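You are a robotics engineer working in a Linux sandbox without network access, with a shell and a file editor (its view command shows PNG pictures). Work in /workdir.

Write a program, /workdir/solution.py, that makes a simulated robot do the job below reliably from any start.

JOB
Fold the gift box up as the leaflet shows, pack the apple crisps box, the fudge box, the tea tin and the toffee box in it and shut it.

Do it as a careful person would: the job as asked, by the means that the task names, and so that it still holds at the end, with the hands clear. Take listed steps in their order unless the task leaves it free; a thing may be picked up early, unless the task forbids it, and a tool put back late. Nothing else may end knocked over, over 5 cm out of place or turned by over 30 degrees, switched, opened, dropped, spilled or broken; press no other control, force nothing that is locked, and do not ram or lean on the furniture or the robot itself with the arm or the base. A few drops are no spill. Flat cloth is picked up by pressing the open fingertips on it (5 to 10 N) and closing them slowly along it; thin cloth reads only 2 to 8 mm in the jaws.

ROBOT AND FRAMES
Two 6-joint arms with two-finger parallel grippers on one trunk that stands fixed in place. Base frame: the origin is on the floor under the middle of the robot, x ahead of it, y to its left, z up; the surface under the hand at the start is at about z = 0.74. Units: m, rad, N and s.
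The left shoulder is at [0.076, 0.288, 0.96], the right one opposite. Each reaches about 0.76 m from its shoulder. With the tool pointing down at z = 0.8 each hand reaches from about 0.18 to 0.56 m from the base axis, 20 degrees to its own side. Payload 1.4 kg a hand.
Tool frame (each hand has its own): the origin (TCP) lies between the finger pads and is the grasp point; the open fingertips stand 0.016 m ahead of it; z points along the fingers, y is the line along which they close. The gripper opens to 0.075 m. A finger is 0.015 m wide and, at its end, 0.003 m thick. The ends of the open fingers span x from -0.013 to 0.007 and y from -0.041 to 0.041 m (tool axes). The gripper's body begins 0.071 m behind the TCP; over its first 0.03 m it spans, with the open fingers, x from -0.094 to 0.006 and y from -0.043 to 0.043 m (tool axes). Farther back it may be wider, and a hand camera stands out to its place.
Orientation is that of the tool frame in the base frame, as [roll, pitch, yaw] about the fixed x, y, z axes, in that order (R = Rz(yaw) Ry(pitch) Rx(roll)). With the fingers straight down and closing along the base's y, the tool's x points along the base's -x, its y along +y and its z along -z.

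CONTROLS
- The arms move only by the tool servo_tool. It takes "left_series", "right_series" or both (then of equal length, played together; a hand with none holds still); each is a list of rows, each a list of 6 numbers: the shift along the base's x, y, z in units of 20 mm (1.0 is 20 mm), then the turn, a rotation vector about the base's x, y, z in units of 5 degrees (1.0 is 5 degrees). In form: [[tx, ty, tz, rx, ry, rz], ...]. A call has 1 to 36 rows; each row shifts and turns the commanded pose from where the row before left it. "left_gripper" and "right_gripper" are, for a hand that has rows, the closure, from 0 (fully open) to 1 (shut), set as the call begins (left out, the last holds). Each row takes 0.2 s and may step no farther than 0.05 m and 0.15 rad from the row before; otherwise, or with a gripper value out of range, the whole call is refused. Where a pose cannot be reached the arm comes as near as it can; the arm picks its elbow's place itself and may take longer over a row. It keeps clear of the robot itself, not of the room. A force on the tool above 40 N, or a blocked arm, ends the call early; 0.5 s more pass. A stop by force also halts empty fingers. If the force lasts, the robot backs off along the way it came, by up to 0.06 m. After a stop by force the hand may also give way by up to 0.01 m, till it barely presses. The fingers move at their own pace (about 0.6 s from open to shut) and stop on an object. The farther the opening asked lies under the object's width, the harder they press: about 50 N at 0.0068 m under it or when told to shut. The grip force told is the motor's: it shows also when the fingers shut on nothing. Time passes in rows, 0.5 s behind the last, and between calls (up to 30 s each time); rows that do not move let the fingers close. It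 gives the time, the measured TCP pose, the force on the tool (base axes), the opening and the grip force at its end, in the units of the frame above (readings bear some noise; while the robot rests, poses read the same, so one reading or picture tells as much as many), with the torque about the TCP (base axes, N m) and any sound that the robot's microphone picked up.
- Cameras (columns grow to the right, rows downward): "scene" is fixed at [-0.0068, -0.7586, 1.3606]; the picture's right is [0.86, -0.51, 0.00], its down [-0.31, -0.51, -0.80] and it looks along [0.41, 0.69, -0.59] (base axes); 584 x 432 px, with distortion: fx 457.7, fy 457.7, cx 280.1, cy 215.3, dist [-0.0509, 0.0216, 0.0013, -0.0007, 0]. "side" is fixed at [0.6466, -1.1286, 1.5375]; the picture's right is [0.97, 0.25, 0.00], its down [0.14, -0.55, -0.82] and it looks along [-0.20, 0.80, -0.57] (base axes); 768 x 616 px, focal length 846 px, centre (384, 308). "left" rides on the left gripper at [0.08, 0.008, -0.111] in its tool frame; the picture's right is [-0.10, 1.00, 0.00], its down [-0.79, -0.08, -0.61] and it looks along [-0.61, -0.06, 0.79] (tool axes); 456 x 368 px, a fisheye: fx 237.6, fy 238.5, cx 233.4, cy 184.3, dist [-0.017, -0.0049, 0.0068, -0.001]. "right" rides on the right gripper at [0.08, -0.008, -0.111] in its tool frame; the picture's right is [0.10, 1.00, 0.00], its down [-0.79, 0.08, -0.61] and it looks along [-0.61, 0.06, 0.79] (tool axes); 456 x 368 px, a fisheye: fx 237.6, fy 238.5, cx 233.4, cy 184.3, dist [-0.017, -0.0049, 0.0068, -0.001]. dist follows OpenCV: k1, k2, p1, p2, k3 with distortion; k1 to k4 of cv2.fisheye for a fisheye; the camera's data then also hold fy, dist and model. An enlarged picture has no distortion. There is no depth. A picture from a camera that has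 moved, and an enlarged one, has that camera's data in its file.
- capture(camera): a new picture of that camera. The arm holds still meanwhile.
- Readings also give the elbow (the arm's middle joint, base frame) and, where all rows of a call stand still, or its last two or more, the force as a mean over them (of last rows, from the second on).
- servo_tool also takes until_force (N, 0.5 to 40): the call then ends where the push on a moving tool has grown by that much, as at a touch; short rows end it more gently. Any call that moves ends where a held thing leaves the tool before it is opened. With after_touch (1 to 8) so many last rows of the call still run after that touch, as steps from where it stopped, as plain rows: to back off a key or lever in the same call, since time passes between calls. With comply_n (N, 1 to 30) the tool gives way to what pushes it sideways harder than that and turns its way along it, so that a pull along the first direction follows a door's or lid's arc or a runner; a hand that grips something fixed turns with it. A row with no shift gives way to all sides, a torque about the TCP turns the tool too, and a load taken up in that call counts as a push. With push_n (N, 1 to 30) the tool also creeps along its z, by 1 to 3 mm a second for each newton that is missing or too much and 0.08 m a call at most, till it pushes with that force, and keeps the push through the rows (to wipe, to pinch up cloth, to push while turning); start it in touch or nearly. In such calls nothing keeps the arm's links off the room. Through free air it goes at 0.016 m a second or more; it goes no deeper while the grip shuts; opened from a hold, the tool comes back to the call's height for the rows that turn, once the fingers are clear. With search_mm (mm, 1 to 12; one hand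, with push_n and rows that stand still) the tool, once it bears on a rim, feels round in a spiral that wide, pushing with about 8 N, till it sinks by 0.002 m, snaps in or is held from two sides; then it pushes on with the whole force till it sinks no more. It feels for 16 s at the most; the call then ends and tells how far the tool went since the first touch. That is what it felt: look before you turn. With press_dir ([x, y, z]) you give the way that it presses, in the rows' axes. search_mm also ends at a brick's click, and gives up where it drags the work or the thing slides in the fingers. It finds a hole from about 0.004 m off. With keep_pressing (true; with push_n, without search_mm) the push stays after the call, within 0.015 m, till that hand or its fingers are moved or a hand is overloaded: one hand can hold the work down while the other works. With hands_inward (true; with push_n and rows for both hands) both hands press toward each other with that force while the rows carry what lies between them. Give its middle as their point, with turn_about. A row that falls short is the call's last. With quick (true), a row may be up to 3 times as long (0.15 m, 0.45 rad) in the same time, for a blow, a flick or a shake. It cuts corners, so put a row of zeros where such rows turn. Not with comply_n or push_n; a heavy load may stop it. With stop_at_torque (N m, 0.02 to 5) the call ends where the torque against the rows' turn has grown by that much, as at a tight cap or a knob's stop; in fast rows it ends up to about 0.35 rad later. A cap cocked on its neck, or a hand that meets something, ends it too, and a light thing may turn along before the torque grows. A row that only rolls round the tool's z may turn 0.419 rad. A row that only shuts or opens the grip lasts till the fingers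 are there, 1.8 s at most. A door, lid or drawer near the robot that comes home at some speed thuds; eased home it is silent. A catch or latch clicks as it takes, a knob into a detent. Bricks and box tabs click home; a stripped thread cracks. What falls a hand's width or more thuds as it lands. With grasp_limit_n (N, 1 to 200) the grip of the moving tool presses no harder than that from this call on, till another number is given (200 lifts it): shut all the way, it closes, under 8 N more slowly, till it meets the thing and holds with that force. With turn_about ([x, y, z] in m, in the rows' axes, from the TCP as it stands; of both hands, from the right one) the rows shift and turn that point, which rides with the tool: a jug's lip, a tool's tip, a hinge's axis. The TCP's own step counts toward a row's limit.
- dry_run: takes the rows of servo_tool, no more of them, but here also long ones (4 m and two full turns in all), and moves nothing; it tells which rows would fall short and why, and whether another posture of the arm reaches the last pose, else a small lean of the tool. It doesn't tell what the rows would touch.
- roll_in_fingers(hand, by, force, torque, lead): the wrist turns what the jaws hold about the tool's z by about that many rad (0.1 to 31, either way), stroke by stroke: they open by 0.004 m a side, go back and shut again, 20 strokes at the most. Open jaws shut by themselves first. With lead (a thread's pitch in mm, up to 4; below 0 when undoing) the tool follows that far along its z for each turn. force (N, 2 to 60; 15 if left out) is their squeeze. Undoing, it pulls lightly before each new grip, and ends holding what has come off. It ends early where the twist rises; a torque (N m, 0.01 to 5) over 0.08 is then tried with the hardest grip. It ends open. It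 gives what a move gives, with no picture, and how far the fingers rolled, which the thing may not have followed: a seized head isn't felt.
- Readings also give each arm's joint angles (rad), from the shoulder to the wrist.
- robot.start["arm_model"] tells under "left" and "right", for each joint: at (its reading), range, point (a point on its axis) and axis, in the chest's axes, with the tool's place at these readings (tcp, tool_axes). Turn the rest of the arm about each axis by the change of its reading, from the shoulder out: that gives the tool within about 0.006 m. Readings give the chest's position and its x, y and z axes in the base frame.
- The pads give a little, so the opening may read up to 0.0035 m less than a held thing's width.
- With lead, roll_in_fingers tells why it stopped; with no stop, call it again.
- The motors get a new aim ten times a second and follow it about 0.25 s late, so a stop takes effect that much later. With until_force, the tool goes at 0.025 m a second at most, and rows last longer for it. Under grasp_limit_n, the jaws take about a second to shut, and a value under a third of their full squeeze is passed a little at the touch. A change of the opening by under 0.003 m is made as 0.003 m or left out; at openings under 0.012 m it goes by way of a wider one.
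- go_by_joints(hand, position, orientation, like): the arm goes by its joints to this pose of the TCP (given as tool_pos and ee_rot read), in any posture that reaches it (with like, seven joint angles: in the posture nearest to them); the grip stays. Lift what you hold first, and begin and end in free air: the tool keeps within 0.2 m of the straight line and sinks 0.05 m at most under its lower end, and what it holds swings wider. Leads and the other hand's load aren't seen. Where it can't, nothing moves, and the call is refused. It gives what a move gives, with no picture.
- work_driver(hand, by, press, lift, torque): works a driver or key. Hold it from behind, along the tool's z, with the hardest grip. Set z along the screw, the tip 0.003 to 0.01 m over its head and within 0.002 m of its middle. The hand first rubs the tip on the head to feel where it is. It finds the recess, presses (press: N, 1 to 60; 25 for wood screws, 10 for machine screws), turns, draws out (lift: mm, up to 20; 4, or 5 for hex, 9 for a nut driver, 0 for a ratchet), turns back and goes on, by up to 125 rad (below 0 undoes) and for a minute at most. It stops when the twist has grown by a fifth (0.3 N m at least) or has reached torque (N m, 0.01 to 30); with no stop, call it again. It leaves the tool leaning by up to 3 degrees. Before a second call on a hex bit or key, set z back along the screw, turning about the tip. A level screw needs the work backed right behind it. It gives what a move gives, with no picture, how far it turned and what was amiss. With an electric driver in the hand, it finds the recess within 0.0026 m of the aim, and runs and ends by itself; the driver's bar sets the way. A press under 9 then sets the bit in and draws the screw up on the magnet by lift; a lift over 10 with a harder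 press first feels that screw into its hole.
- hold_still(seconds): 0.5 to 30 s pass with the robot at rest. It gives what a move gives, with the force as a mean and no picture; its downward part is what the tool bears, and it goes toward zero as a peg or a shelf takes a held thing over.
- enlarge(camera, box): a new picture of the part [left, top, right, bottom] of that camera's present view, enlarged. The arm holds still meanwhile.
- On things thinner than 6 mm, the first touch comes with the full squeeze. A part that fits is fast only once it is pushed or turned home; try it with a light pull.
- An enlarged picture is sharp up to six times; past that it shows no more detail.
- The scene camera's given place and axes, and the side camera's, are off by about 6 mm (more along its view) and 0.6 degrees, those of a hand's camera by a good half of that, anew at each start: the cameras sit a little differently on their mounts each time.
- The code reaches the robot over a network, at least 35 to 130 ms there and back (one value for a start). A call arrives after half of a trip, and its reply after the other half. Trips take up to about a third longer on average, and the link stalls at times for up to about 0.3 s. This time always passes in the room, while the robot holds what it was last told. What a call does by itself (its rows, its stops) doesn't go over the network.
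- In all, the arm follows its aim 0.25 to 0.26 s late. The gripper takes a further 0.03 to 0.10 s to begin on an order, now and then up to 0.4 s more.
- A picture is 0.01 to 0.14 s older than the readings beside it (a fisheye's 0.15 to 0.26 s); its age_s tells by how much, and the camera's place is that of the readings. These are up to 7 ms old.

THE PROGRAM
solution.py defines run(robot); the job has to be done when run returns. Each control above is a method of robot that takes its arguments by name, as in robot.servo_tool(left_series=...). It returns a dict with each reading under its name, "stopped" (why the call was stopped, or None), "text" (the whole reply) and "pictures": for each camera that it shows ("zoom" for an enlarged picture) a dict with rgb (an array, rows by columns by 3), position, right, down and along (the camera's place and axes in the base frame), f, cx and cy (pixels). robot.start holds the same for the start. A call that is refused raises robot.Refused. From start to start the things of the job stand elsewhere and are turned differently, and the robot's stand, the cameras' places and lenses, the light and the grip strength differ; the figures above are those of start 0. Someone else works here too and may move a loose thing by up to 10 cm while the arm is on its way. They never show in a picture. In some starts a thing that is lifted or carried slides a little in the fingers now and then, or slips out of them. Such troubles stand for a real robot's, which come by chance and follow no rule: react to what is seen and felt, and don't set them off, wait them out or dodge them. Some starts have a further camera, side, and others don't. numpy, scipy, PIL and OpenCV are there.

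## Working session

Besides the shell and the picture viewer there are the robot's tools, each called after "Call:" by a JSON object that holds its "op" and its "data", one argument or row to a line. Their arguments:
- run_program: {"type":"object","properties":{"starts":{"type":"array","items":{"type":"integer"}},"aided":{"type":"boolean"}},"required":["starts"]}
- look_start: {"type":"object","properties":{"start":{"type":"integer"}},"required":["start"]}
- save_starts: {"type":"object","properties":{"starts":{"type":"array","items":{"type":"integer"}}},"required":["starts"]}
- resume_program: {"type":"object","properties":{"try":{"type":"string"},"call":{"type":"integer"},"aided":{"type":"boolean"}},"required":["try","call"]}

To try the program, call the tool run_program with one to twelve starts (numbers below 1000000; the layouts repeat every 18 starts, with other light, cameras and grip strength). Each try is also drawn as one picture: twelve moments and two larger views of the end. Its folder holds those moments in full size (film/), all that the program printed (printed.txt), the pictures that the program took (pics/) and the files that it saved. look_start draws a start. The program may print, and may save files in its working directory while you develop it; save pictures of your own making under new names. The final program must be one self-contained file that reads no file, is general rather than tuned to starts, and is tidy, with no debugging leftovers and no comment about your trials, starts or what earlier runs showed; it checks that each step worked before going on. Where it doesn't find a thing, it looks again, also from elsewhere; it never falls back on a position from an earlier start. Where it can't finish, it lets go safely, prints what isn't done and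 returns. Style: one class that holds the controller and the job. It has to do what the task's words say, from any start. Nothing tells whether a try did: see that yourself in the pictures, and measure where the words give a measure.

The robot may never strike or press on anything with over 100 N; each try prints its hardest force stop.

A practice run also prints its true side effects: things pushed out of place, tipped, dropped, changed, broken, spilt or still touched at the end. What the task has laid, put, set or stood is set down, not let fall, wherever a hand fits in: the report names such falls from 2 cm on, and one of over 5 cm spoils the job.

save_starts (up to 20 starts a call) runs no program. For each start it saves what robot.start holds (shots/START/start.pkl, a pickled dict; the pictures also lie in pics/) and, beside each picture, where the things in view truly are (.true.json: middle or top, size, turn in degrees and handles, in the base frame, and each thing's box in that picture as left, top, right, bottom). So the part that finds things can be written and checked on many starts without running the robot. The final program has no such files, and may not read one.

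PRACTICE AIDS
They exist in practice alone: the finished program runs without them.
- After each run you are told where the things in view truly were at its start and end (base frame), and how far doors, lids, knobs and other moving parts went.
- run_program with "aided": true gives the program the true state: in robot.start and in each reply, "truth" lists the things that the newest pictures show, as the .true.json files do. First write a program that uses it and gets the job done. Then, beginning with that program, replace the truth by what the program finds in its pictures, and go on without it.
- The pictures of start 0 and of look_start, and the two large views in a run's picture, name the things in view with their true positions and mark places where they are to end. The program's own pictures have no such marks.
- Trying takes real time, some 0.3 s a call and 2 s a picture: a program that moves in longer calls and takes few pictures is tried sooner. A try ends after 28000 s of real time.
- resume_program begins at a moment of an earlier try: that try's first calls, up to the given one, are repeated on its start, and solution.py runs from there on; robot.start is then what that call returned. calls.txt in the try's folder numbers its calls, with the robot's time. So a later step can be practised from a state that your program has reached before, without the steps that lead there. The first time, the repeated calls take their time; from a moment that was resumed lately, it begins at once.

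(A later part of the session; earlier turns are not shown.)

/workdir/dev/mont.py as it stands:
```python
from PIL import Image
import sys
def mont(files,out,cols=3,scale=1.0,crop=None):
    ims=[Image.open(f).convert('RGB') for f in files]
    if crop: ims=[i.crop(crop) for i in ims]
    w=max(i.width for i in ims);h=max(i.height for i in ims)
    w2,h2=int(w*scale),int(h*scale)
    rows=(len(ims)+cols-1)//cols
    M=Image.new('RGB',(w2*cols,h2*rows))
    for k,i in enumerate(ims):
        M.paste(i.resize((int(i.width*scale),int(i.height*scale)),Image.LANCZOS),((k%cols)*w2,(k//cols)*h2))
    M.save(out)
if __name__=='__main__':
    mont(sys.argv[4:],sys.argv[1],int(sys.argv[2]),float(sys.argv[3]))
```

View /workdir/pics/m1.png

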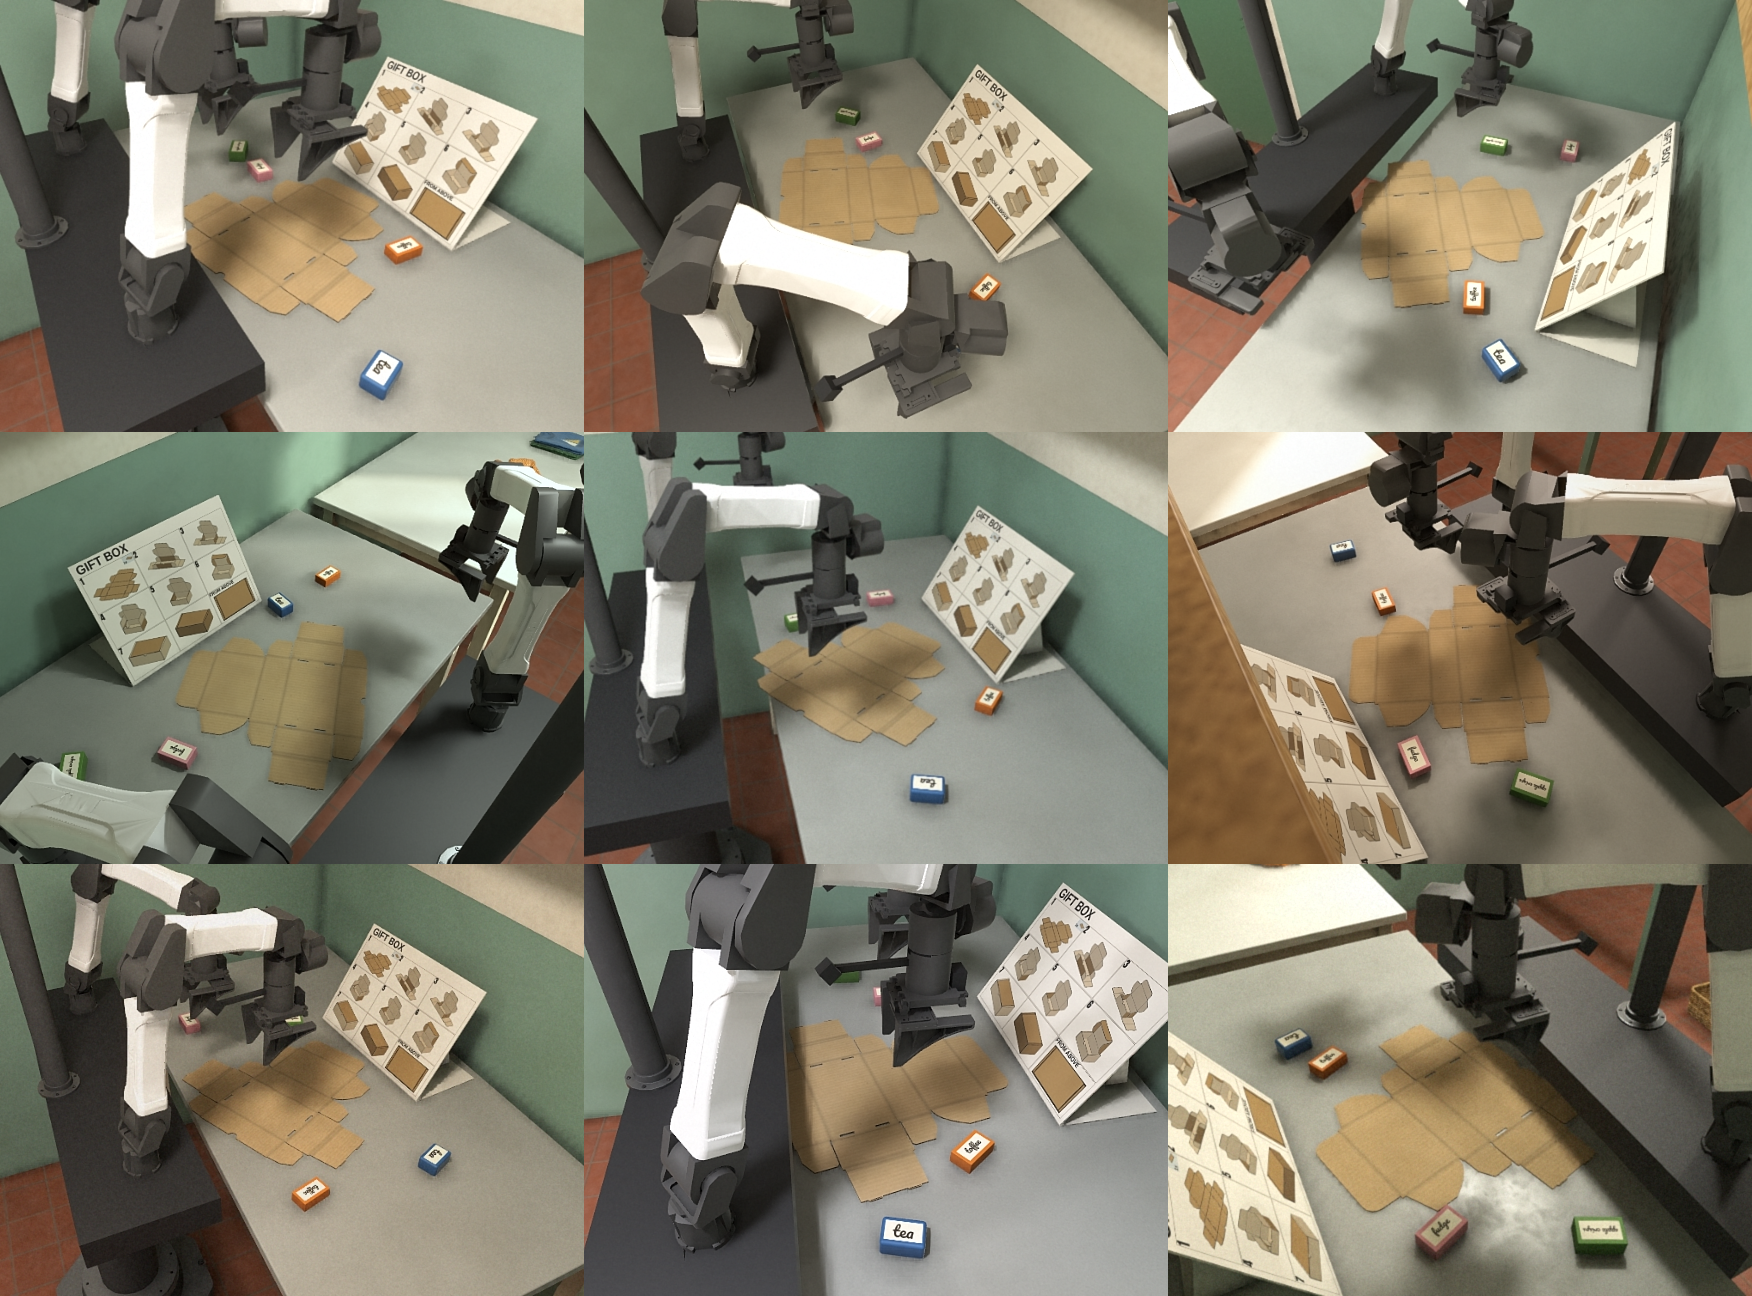

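View /workdir/runs/002_start0/pics/001_zoom.png

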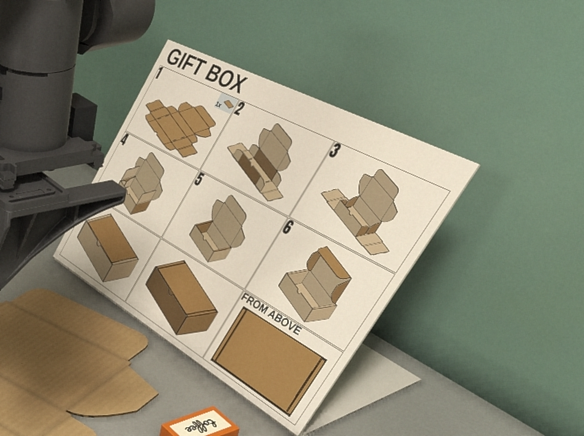

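View /workdir/runs/002_start0/pics/006_zoom.png

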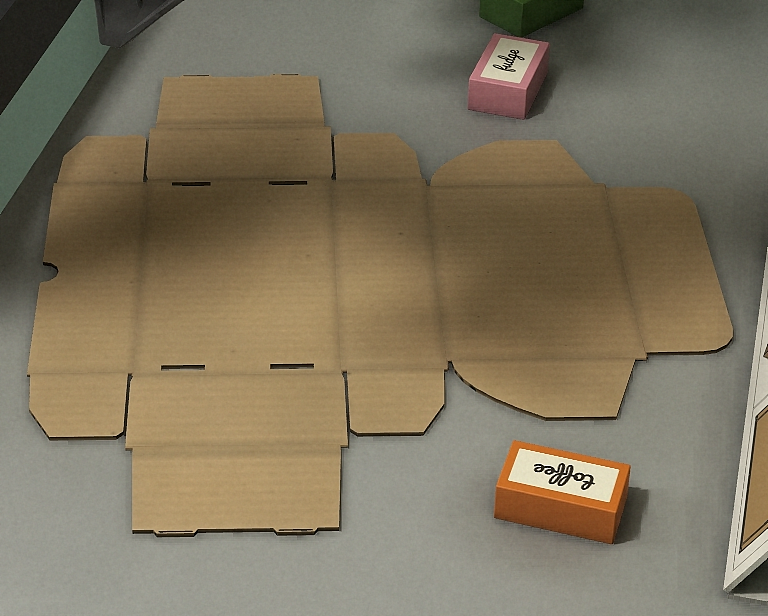

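```bash
cd /workdir; python3 dev/mont.py pics/m3.png 2 1 runs/002_start0/pics/00[2-5]_zoom.png; cat runs/002_start0/pics/00[16]_zoom.json; python3 -c "
from PIL import Image
print(Image.open('pics/m3.png').size)"
```

```text
{"position": [-0.0068, -0.7586, 1.3606], "right": [0.8574, -0.5146, 0.0], "down": [-0.306, -0.5099, -0.804], "along": [0.4138, 0.6893, -0.5947], "f": 929.5, "cx": -52.8, "cy": 365.1, "age_s": 0.069}{"position": [0.6466, -1.1286, 1.5375], "right": [0.9693, 0.2457, 0.0], "down": [0.1397, -0.551, -0.8227], "along": [-0.2021, 0.7975, -0.5685], "f": 2096.4, "cx": 307.2, "cy": 191.6, "age_s": 0.086}(1168, 872)
```

View /workdir/pics/m3.png

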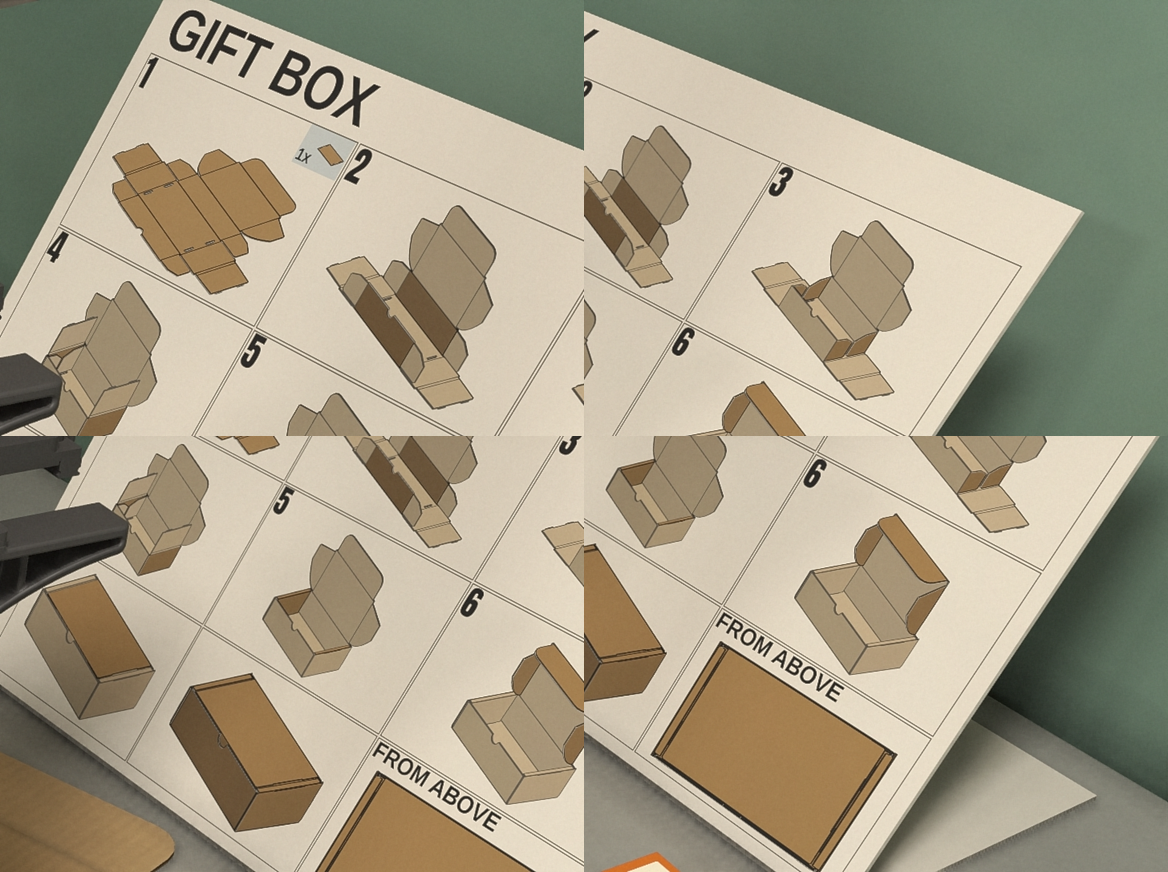

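```bash
cd /workdir
python3 - <<'E'
import json,pickle,numpy as np,collections
A=collections.defaultdict(list)
for i in range(18):
    T={}
    for c in ['scene','side','left','right']:
        for t in json.load(open(f'shots/{i}/pics/000_{c}.true.json'))['things']: T[t['name']]=t
    o=np.array(T['gift box']['centre'])
    a=np.array(T['gift box left outer wall']['pivot'])-np.array(T['gift box right outer wall']['pivot']) if 'gift box right outer wall' in T and 'gift box left outer wall' in T else None
    yaw=np.radians(T['gift box']['yaw']+90)
    if a is not None: yaw=np.arctan2(a[1],a[0])-np.pi/2
    R=np.array([[np.cos(yaw),np.sin(yaw),0],[-np.sin(yaw),np.cos(yaw),0],[0,0,1]])
    for n,t in T.items():
        if 'pivot' in t:
            h=t.get('handles',[[np.nan]*3])[0]
            A[n].append(np.r_[R@(np.array(t['pivot'])-o),R@(np.array(t['centre'])-o),R@(np.array(h)-o),R@np.array(t['axis']),t['shut_open']])
        elif i==0: print(n)
np.set_printoptions(precision=4,suppress=True,linewidth=200)
for n,v in sorted(A.items()): print(f'{n[9:]:18s}',len(v),np.mean(v,0))
E
cat > dev/geo.py <<'E'
import numpy as np, json, cv2
from PIL import Image
def load(p):
    c=json.load(open(p+'.json')); c['rgb']=np.array(Image.open(p+'.png').convert('RGB')); return c
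def project(c,P):
    P=np.asarray(P,float)
    d=P-np.array(c['position'])
    x=d@np.array(c['right']);y=d@np.array(c['down']);z=d@np.array(c['along'])
    m=c.get('model');f=c['f'];fy=c.get('fy',f)
    if m=='fisheye':
        r=np.hypot(x,y)+1e-12;t=np.arctan2(r,z);k=c['dist'];t2=t*t
        td=t*(1+t2*(k[0]+t2*(k[1]+t2*(k[2]+t2*k[3]))))
        a=x/r*td;b=y/r*td
    else:
        a=x/z;b=y/z
        if m=='radial':
            k1,k2,p1,p2,k3=c['dist'];r2=a*a+b*b;s=1+r2*(k1+r2*(k2+r2*k3))
            a,b=a*s+2*p1*a*b+p2*(r2+2*a*a),b*s+p1*(r2+2*b*b)+2*p2*a*b
    return np.stack([c['cx']+f*a,c['cy']+fy*b],-1)
def rectify(c,o,yaw,z,ur=(-0.15,0.33),vr=(-0.26,0.26),res=0.0004):
    u=np.arange(ur[0],ur[1],res);v=np.arange(vr[1],vr[0],-res)
    U,V=np.meshgrid(u,v)
    P=np.stack([o[0]+U*np.cos(yaw)-V*np.sin(yaw),o[1]+U*np.sin(yaw)+V*np.cos(yaw),0*U+z],-1)
    q=project(c,P).astype(np.float32)
    return cv2.remap(c['rgb'],q[...,0]-0.5,q[...,1]-0.5,cv2.INTER_CUBIC)
E
python3 - <<'E'
import sys; sys.path.insert(0,'/workdir/dev')
from geo import *
c=load('/workdir/runs/002_start0/pics/006_zoom')
im=rectify(c,(0.342,-0.112),np.radians(15.6),0.743)
Image.fromarray(im).save('/workdir/pics/rect0.png')
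E
```

```text
gift box
apple crisps box
gift box inside
fudge box
tea tin
toffee box
back wall          10 [ 0.0615  0.0001  0.      0.0931  0.0003  0.         nan     nan     nan  0.0025 -0.9996  0.     90.      0.    ]
front wall         8 [-0.0615  0.0001  0.     -0.0927  0.0001  0.         nan     nan     nan -0.0032  0.9992  0.     90.      0.    ]
left back ear      11 [ 0.0936  0.1001  0.      0.0915  0.1276  0.      0.0875  0.1495  0.      1.0004  0.0025  0.     90.      0.    ]
left front ear     13 [-0.0939  0.0999  0.     -0.092   0.1276  0.     -0.0879  0.1495  0.      0.9998  0.0025  0.     90.      0.    ]
left inner wall    13 [-0.0002  0.1731  0.     -0.0003  0.2042  0.     -0.0003  0.2275  0.      1.0003  0.0023  0.     90.      0.    ]
left lid wing      6 [ 0.1826  0.0925  0.      0.1852  0.116   0.      0.1982  0.1384  0.      0.999   0.0027  0.     90.      0.    ]
left outer wall    16 [-0.0003  0.1034  0.     -0.0002  0.1351  0.         nan     nan     nan  1.0002  0.0027  0.     90.      0.    ]
left wall top      15 [-0.0002  0.1663  0.     -0.0003  0.17    0.         nan     nan     nan  1.0001  0.0025  0.     90.      0.    ]
lid                3 [ 0.1247  0.0003  0.      0.1847  0.0003  0.         nan     nan     nan  0.0016 -0.9996  0.     90.      0.    ]
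right back ear     10 [ 0.0938 -0.0998  0.      0.0917 -0.1273  0.      0.0877 -0.1492  0.     -1.0004 -0.0026  0.     90.      0.    ]
right front ear    14 [-0.0938 -0.0999  0.     -0.0917 -0.1273  0.     -0.0876 -0.1492  0.     -0.9997 -0.0018  0.     90.      0.    ]
right inner wall   13 [ 0.0001 -0.173   0.      0.0001 -0.2037  0.     -0.0001 -0.2271  0.     -1.0001 -0.0018  0.     90.      0.    ]
right lid wing     4 [ 0.1831 -0.0916  0.      0.1856 -0.1151  0.      0.1987 -0.1377  0.     -1.001  -0.0019  0.     90.      0.    ]
right outer wall   14 [-0.0002 -0.103   0.      0.     -0.1349  0.         nan     nan     nan -0.9997 -0.0018  0.     90.      0.    ]
right wall top     14 [-0.0001 -0.1662  0.     -0.0002 -0.1696  0.         nan     nan     nan -0.9999 -0.002   0.     90.      0.    ]
tuck flap          2 [ 0.2441  0.0004  0.      0.2724  0.      0.      0.2922  0.0004  0.     -0.0015 -0.9985  0.     90.      0.    ]
```

View /workdir/pics/rect0.png

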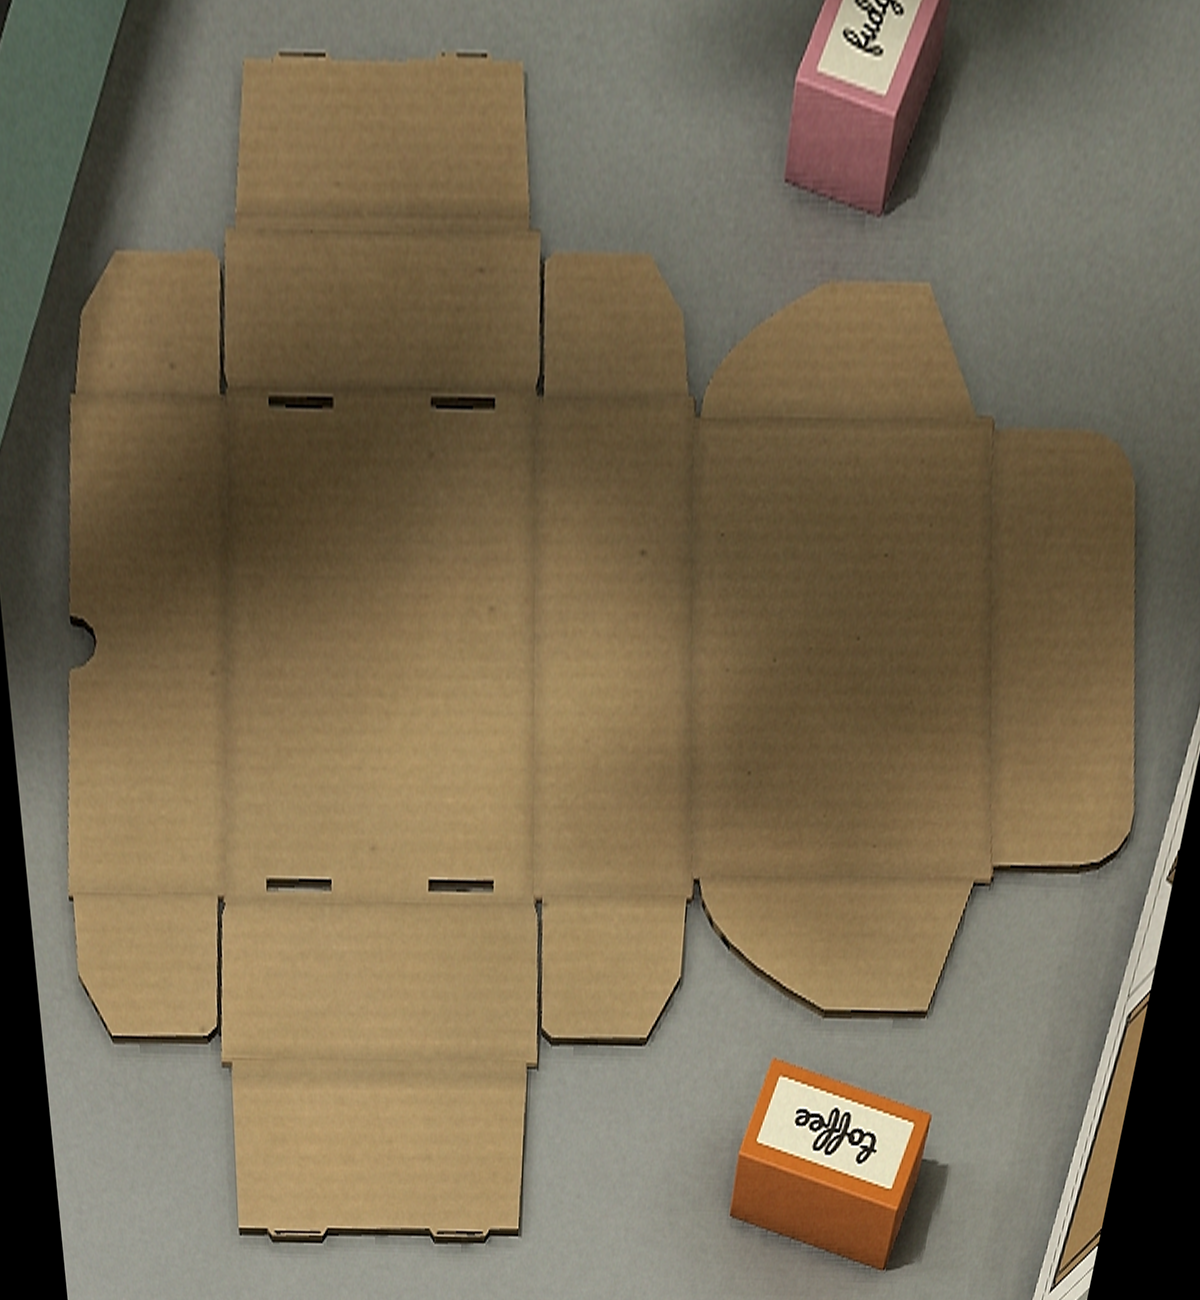

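```bash
cd /workdir
cat > solution.py <<'E'
import numpy as np
def show(r,tag):
    print(tag,r['clock'],r['right_tool_pos'],r['right_ee_rot'],r['right_wrist_force'],r['right_opening'],r['stopped'],list(r.get('pictures',{})))
def run(robot):
    print([m for m in dir(robot) if not m.startswith('_')])
    r=robot.servo_tool(right_series=[[0]*6]); print(r['text']); print(list(r)); show(r,'zero')
    for i in range(3):
        r=robot.servo_tool(right_series=[[0]*6]*2); show(r,'zero')
    r=robot.servo_tool(right_series=[[0.5,-0.5,-1,0,0,0]]*8); show(r,'move')
    for i in range(3):
        r=robot.servo_tool(right_series=[[0]*6]*2); show(r,'zero')
    for i in range(4):
        r=robot.servo_tool(right_series=[[0,0,-0.1,0,0,0]]); show(r,'down2mm')
    for i in range(6):
        r=robot.servo_tool(right_series=[[0,0,0.1,0,0,0]]); show(r,'up2mm')
    r=robot.dry_run(right_series=[[30,0,0,0,0,0]]); print(r['text'])
    robot.capture(camera='side')
    robot.enlarge(camera="side", box=[280,130,500,350])
    robot.capture(camera='right')
    robot.enlarge(camera="right", box=[80,80,380,330])
    r=robot.servo_tool(right_series=[[0,0,0,0,0,1.5]]*10,right_gripper=0.0); show(r,'turn')
    robot.enlarge(camera="side", box=[280,130,500,350])
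    r=robot.servo_tool(right_series=[[0,0,0,0,0,0]]*4,right_gripper=1.0); show(r,'shut')
    robot.enlarge(camera="side", box=[280,130,500,350])
    robot.capture(camera='right')
    r=robot.servo_tool(right_series=[[0,0,0,0,0,-1.5]]*20); show(r,'turn')
    robot.enlarge(camera="side", box=[280,130,500,350])
    print(r['text'])
    print(r.get('truth'))
E
```

```text
(no output)
```

Call:
{"op": "run_program", "data": {
  "starts": [0],
  "aided": true
}}

```text
start 0: the program ran to its end; ended at 27 s after 30 calls; force stops 0; side effects: none; picture: runs/003_start0/film.png
truly, at the start (base frame, m): gift box middle [0.342, -0.112, 0.741], turned -74.0 degrees; apple crisps box middle [0.467, 0.264, 0.755], turned 56.0 degrees; gift box inside top [0.346, -0.111, 0.743], turned -74.0 degrees; fudge box middle [0.469, 0.147, 0.753], turned 85.0 degrees; tea tin middle [0.338, -0.477, 0.756], turned -158.0 degrees; toffee box middle [0.572, -0.274, 0.752], turned 176.0 degrees; gift box left wall top middle [0.296, 0.052, 0.741], turned to 0.0 degrees (shut 90.0, open 0.0); gift box left inner wall middle [0.287, 0.085, 0.741], turned to 0.0 degrees (shut 90.0, open 0.0); gift box left outer wall middle [0.306, 0.018, 0.741], turned to 0.0 degrees (shut 90.0, open 0.0); gift box left back ear middle [0.396, 0.036, 0.741], turned to 0.0 degrees (shut 90.0, open 0.0); gift box left front ear middle [0.219, -0.014, 0.741], turned to -0.0 degrees (shut 90.0, open 0.0); gift box right front ear middle [0.287, -0.259, 0.741], turned to -0.0 degrees (shut 90.0, open 0.0); gift box right outer wall middle [0.378, -0.242, 0.741], turned to 0.0 degrees (shut 90.0, open 0.0); gift box left lid wing middle [0.489, 0.049, 0.741], turned to 0.0 degrees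 (shut 90.0, open 0.0); gift box right wall top middle [0.387, -0.275, 0.741], turned to 0.0 degrees (shut 90.0, open 0.0); gift box back wall middle [0.431, -0.087, 0.741], turned to -0.0 degrees (shut 90.0, open 0.0)
truly, at the end (base frame, m): gift box middle [0.342, -0.112, 0.741], turned -74.0 degrees; apple crisps box middle [0.467, 0.264, 0.755], turned 56.0 degrees; gift box inside top [0.346, -0.111, 0.743], turned -74.0 degrees; fudge box middle [0.469, 0.147, 0.753], turned 85.0 degrees; tea tin middle [0.338, -0.477, 0.756], turned -158.0 degrees; toffee box middle [0.572, -0.274, 0.752], turned 176.0 degrees; gift box right inner wall middle [0.396, -0.308, 0.741], turned to 0.0 degrees (shut 90.0, open 0.0); gift box right wall top middle [0.387, -0.275, 0.741], turned to 0.0 degrees (shut 90.0, open 0.0); gift box right outer wall middle [0.378, -0.242, 0.741], turned to 0.0 degrees (shut 90.0, open 0.0); gift box right back ear middle [0.464, -0.21, 0.741], turned to 0.0 degrees (shut 90.0, open 0.0); gift box right front ear middle [0.287, -0.259, 0.741], turned to -0.0 degrees (shut 90.0, open 0.0); gift box left wall top middle [0.296, 0.052, 0.741], turned to 0.0 degrees (shut 90.0, open 0.0); gift box left inner wall middle [0.287, 0.085, 0.741], turned to 0.0 degrees (shut 90.0, open 0.0); gift box left outer wall middle [0.306, 0.018, 0.741], turned to 0.0 degrees (shut 90.0, open 0.0); gift box right lid wing middle [0.551, -0.173, 0.741], turned to 0.0 degrees (shut 90.0, open 0.0); gift box left back ear middle [0.396, 0.036, 0.741], turned to 0.0 degrees (shut 90.0, open 0.0)
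truly, parts that move: gift box left wall top turns from 90 (shut) to 0 (open) degrees: 0 at the start, 0 to 0 on the way, 0 at the end; gift box left inner wall turns from 90 (shut) to 0 (open) degrees: 0 at the start, 0 to 0 on the way, 0 at the end; gift box left outer wall turns from 90 (shut) to 0 (open) degrees: 0 at the start, 0 to 0 on the way, 0 at the end; gift box left back ear turns from 90 (shut) to 0 (open) degrees: 0 at the start, 0 to 0 on the way, 0 at the end; gift box left front ear turns from 90 (shut) to 0 (open) degrees: -0 at the start, -0 to -0 on the way, -0 at the end; gift box right front ear turns from 90 (shut) to 0 (open) degrees: -0 at the start, -0 to -0 on the way, -0 at the end; gift box right outer wall turns from 90 (shut) to 0 (open) degrees: 0 at the start, 0 to 0 on the way, 0 at the end; gift box left lid wing turns from 90 (shut) to 0 (open) degrees: 0 at the start, 0 to 0 on the way, 0 at the end
 'centre': [0.469, 0.147, 0.753], 'size': [0.068, 0.042, 0.026], 'yaw': 85.0, 'tilt': 0, 'foot_top_z': [0.74, 0.766]}, {'name': 'tea tin', 'centre': [0.338, -0.477, 0.756], 'size': [0.062, 0.044, 0.032], 'yaw': -158.0, 'tilt': 0, 'foot_top_z': [0.74, 0.772]}, {'name': 'toffee box', 'centre': [0.572, -0.274, 0.752], 'size': [0.066, 0.04, 0.024], 'yaw': 176.0, 'tilt': 0, 'foot_top_z': [0.74, 0.764]}, {'name': 'gift box right inner wall', 'centre': [0.396, -0.308, 0.741], 'handles': [[0.403, -0.331, 0.741]], 'moves': 'turns', 'axis': [-0.96, -0.27, 0.0], 'pivot': [0.388, -0.279, 0.741], 'now': 0.0, 'shut_open': [90.0, 0.0]}, {'name': 'gift box right wall top', 'centre': [0.387, -0.275, 0.741], 'moves': 'turns', 'axis': [-0.96, -0.27, 0.0], 'pivot': [0.386, -0.272, 0.741], 'now': 0.0, 'shut_open': [90.0, 0.0]}, {'name': 'gift box right outer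 wall', 'centre': [0.378, -0.242, 0.741], 'moves': 'turns', 'axis': [-0.96, -0.27, 0.0], 'pivot': [0.369, -0.211, 0.741], 'now': 0.0, 'shut_open': [90.0, 0.0]}, {'name': 'gift box right back ear', 'centre': [0.464, -0.21, 0.741], 'handles': [[0.466, -0.232, 0.741]], 'moves': 'turns', 'axis': [-0.96, -0.27, 0.0], 'pivot': [0.459, -0.183, 0.741], 'now': 0.0, 'shut_open': [90.0, 0.0]}, {'name': 'gift box right front ear', 'centre': [0.287, -0.259, 0.741], 'handles': [[0.297, -0.279, 0.741]], 'moves': 'turns', 'axis': [-0.96, -0.27, 0.0], 'pivot': [0.278, -0.233, 0.741], 'now': -0.0, 'shut_open': [90.0, 0.0]}, {'name': 'gift box left wall top', 'centre': [0.296, 0.052, 0.741], 'moves': 'turns', 'axis': [0.96, 0.27, 0.0], 'pivot': [0.297, 0.048, 0.741], 'now': 0.0, 'shut_open': [90.0, 0.0]}, {'name': 'gift box left inner wall', 'centre': [0.287, 0.085, 0.741], 'handles': [[0.281, 0.107, 0.741]], 'moves': 'turns', 'axis': [0.96, 0.27, 0.0], 'pivot': [0.295, 0.055, 0.741], 'now': 0.0, 'shut_open': [90.0, 0.0]}, {'name': 'gift box left outer wall', 'centre': [0.306, 0.018, 0.741], 'moves': 'turns', 'axis': [0.96, 0.27, 0.0], 'pivot': [0.314, -0.012, 0.741], 'now': 0.0, 'shut_open': [90.0, 0.0]}, {'name': 'gift box right lid wing', 'centre': [0.551, -0.173, 0.741], 'handles': [[0.57, -0.192, 0.741]], 'moves': 'turns', 'axis': [-0.96, -0.27, 0.0], 'pivot': [0.542, -0.151, 0.741], 'now': 0.0, 'shut_open': [90.0, 0.0]}, {'name': 'gift box left back ear', 'centre': [0.396, 0.036, 0.741], 'handles': [[0.386, 0.056, 0.741]], 'moves': 'turns', 'axis': [0.96, 0.27, 0.0], 'pivot': [0.405, 0.01, 0.741], 'now': 0.0, 'shut_open': [90.0, 0.0]}]
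```

```bash
cd /workdir; cut -c1-400 runs/003_start0/printed.txt | head -90; ls runs/003_start0/pics | tr '\n' ' '; python3 dev/mont.py pics/m.png 2 1 runs/003_start0/pics/*_zoom.png
```

```text
['Refused', 'start']
clock: 0.8
left_tool_pos: [0.3221, 0.0779, 0.9559]
left_ee_rot: [3.141, -0.002, 3.138]
left_wrist_force: [-0.5, 0.6, 0.3]
left_mean force: [-0.14, -0.01, 0.15]
left_torque: [0.03, -0.02, 0.02]
left_opening: 0.0752
left_grip_force: 0.0
left_joint angles: [0.627, 0.415, 0.0, 1.419, 1.309, 1.569, 0.623]
left_elbow: [0.162, 0.226, 1.2021]
right_tool_pos: [0.3253, -0.2237, 1.0066]
right_ee_rot: [3.137, 0.0, 3.14]
right_wrist_force: [-0.6, -0.3, -0.6]
right_mean force: [-0.03, -0.28, 0.12]
right_torque: [-0.05, -0.04, 0.01]
right_opening: 0.0752
right_grip_force: 0.1
right_joint angles: [0.239, 0.182, 0.0, 1.522, 1.438, 1.566, 0.241]
right_elbow: [0.1261, -0.284, 1.22]
right joints allow a turn about the tool's z of: [1.92, -2.443]
chest position: [-0.0001, -0.0, 0.9599]
chest axes: [[1.0, 0.0, 0.0], [0.0, 1.0, 0.0], [0.0, 0.0, 1.0]]
['stopped', 'text', 'clock', 'left_tool_pos', 'left_ee_rot', 'left_wrist_force', 'left_mean force', 'left_torque', 'left_opening', 'left_grip_force', 'left_joint angles', 'left_elbow', 'right_tool_pos', 'right_ee_rot', 'right_wrist_force', 'right_mean force', 'right_torque', 'right_opening', 'right_grip_force', 'right_joint angles', 'right_elbow', "right joints allow a turn about the tool's z of",
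zero 0.8 [0.3253, -0.2237, 1.0066] [3.137, 0.0, 3.14] [-0.6, -0.3, -0.6] 0.0752 None []
zero 1.8 [0.3253, -0.2237, 1.0066] [3.137, 0.0, 3.14] [0.6, 0.2, -0.5] 0.0752 None []
zero 2.8 [0.3253, -0.2237, 1.0066] [3.137, 0.0, 3.14] [-0.4, -0.4, -0.2] 0.0752 None []
zero 3.7 [0.3253, -0.2237, 1.0066] [3.137, 0.0, 3.14] [0.0, -0.2, 0.7] 0.0752 None []
move 5.9 [0.4051, -0.304, 0.8449] [3.14, 0.0, 3.14] [-3.4, 1.0, -0.1] 0.0752 None []
zero 6.9 [0.405, -0.3038, 0.845] [3.14, 0.0, 3.14] [-1.1, -0.5, 0.2] 0.0752 None []
zero 7.9 [0.405, -0.3039, 0.845] [3.14, 0.0, 3.14] [-1.0, 1.5, 1.8] 0.0752 None []
zero 8.9 [0.4051, -0.3039, 0.845] [3.14, 0.0, 3.14] [-1.2, 0.5, -0.1] 0.0752 None []
down2mm 9.7 [0.406, -0.304, 0.8447] [3.14, 0.003, 3.14] [-0.8, 0.6, 0.1] 0.0752 None []
down2mm 10.4 [0.4061, -0.3037, 0.8438] [3.14, 0.005, 3.14] [-1.2, 1.0, 1.3] 0.0752 None []
down2mm 11.2 [0.4059, -0.3036, 0.8426] [3.14, 0.005, 3.14] [-0.2, 0.9, 1.2] 0.0752 None []
down2mm 12.0 [0.4059, -0.3039, 0.8403] [3.14, 0.005, 3.14] [1.2, -0.2, 0.8] 0.0752 None []
up2mm 12.8 [0.4045, -0.3035, 0.8409] [3.14, 0.0, 3.14] [-1.2, 0.3, -0.1] 0.0752 None []
up2mm 13.6 [0.4039, -0.3033, 0.8411] [3.14, -0.002, 3.141] [-0.5, -0.1, -0.3] 0.0752 None []
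up2mm 14.4 [0.4043, -0.3034, 0.8428] [3.14, -0.003, 3.142] [-0.6, 0.5, -0.6] 0.0752 None []
up2mm 15.1 [0.4042, -0.3035, 0.8445] [3.14, -0.003, 3.14] [1.0, 0.0, -0.8] 0.0752 None []
up2mm 15.9 [0.4045, -0.3035, 0.8458] [3.14, -0.005, 3.142] [-0.4, -0.6, -0.9] 0.0752 None []
up2mm 16.7 [0.404, -0.3038, 0.847] [3.14, -0.007, 3.14] [0.4, 0.8, 0.1] 0.0752 None []
right hand would fall short: row 1 (row 1: joint 4 at its end (1 is at the shoulder); short by 0.469 m and 0.0 rad; no clear posture reaches the last pose from here)
turn 19.7 [0.4045, -0.3054, 0.85] [3.131, -0.004, -1.841] [-3.6, 0.0, -1.0] 0.0752 None []
shut 21.6 [0.4042, -0.3054, 0.8501] [3.135, -0.002, -1.836] [-0.3, -0.2, 0.3] 0.0 None []
turn 26.4 [0.4052, -0.3027, 0.8495] [3.14, 0.0, 1.839] [5.6, -1.2, -1.3] 0.0 None []
clock: 26.4
left_tool_pos: [0.322, 0.0779, 0.9559]
left_ee_rot: [-3.14, -0.002, 3.138]
left_wrist_force: [-0.8, 0.8, 0.7]
left_torque: [0.0, -0.01, 0.02]
left_opening: 0.0752
left_grip_force: 0.1
left_joint angles: [0.627, 0.415, 0.0, 1.419, 1.309, 1.569, 0.623]
left_elbow: [0.162, 0.226, 1.2021]
right_tool_pos: [0.4052, -0.3027, 0.8495]
right_ee_rot: [3.14, 0.0, 1.839]
right_wrist_force: [5.6, -1.2, -1.3]
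right_torque: [0.04, 0.01, 0.03]
right_opening: 0.0
right_grip_force: 33.0
right_joint angles: [-0.126, 0.438, 0.0, 1.82, 0.881, 1.571, 1.176]
right_elbow: [0.191, -0.317, 1.199]
right joints allow a turn about the tool's z of: [0.873, -3.316]
chest position: [-0.0001, -0.0, 0.9599]
chest axes: [[1.0, 0.0, 0.0], [0.0, 1.0, 0.0], [0.0, 0.0, 1.0]]
[{'name': 'gift box', 'centre': [0.342, -0.112, 0.741], 'size': [0.206, 0.123, 0.003], 'yaw': -74.0, 'tilt': 0, 'foot_top_z': [0.74, 0.743]}, {'name': 'apple crisps box', 'centre': [0.467, 0.264, 0.755], 'size': [0.07, 0.044, 0.03], 'yaw': 56.0, 'tilt': 0, 'foot_top_z': [0.74, 0.77]}, {'name': 'gift box inside', 'top': [0.346, -0.111, 0.743], 'size': [0.162, 0.096], 'yaw': -74.0}, {'name': 'fudge 
000_left.json 000_left.png 000_right.json 000_right.png 000_scene.json 000_scene.png 000_side.json 000_side.png 023_side.json 023_side.png 024_zoom.json 024_zoom.png 025_right.json 025_right.png 026_zoom.json 026_zoom.png 028_zoom.json 028_zoom.png 030_zoom.json 030_zoom.png 031_right.json 031_right.png 034_zoom.json 034_zoom.png 
```

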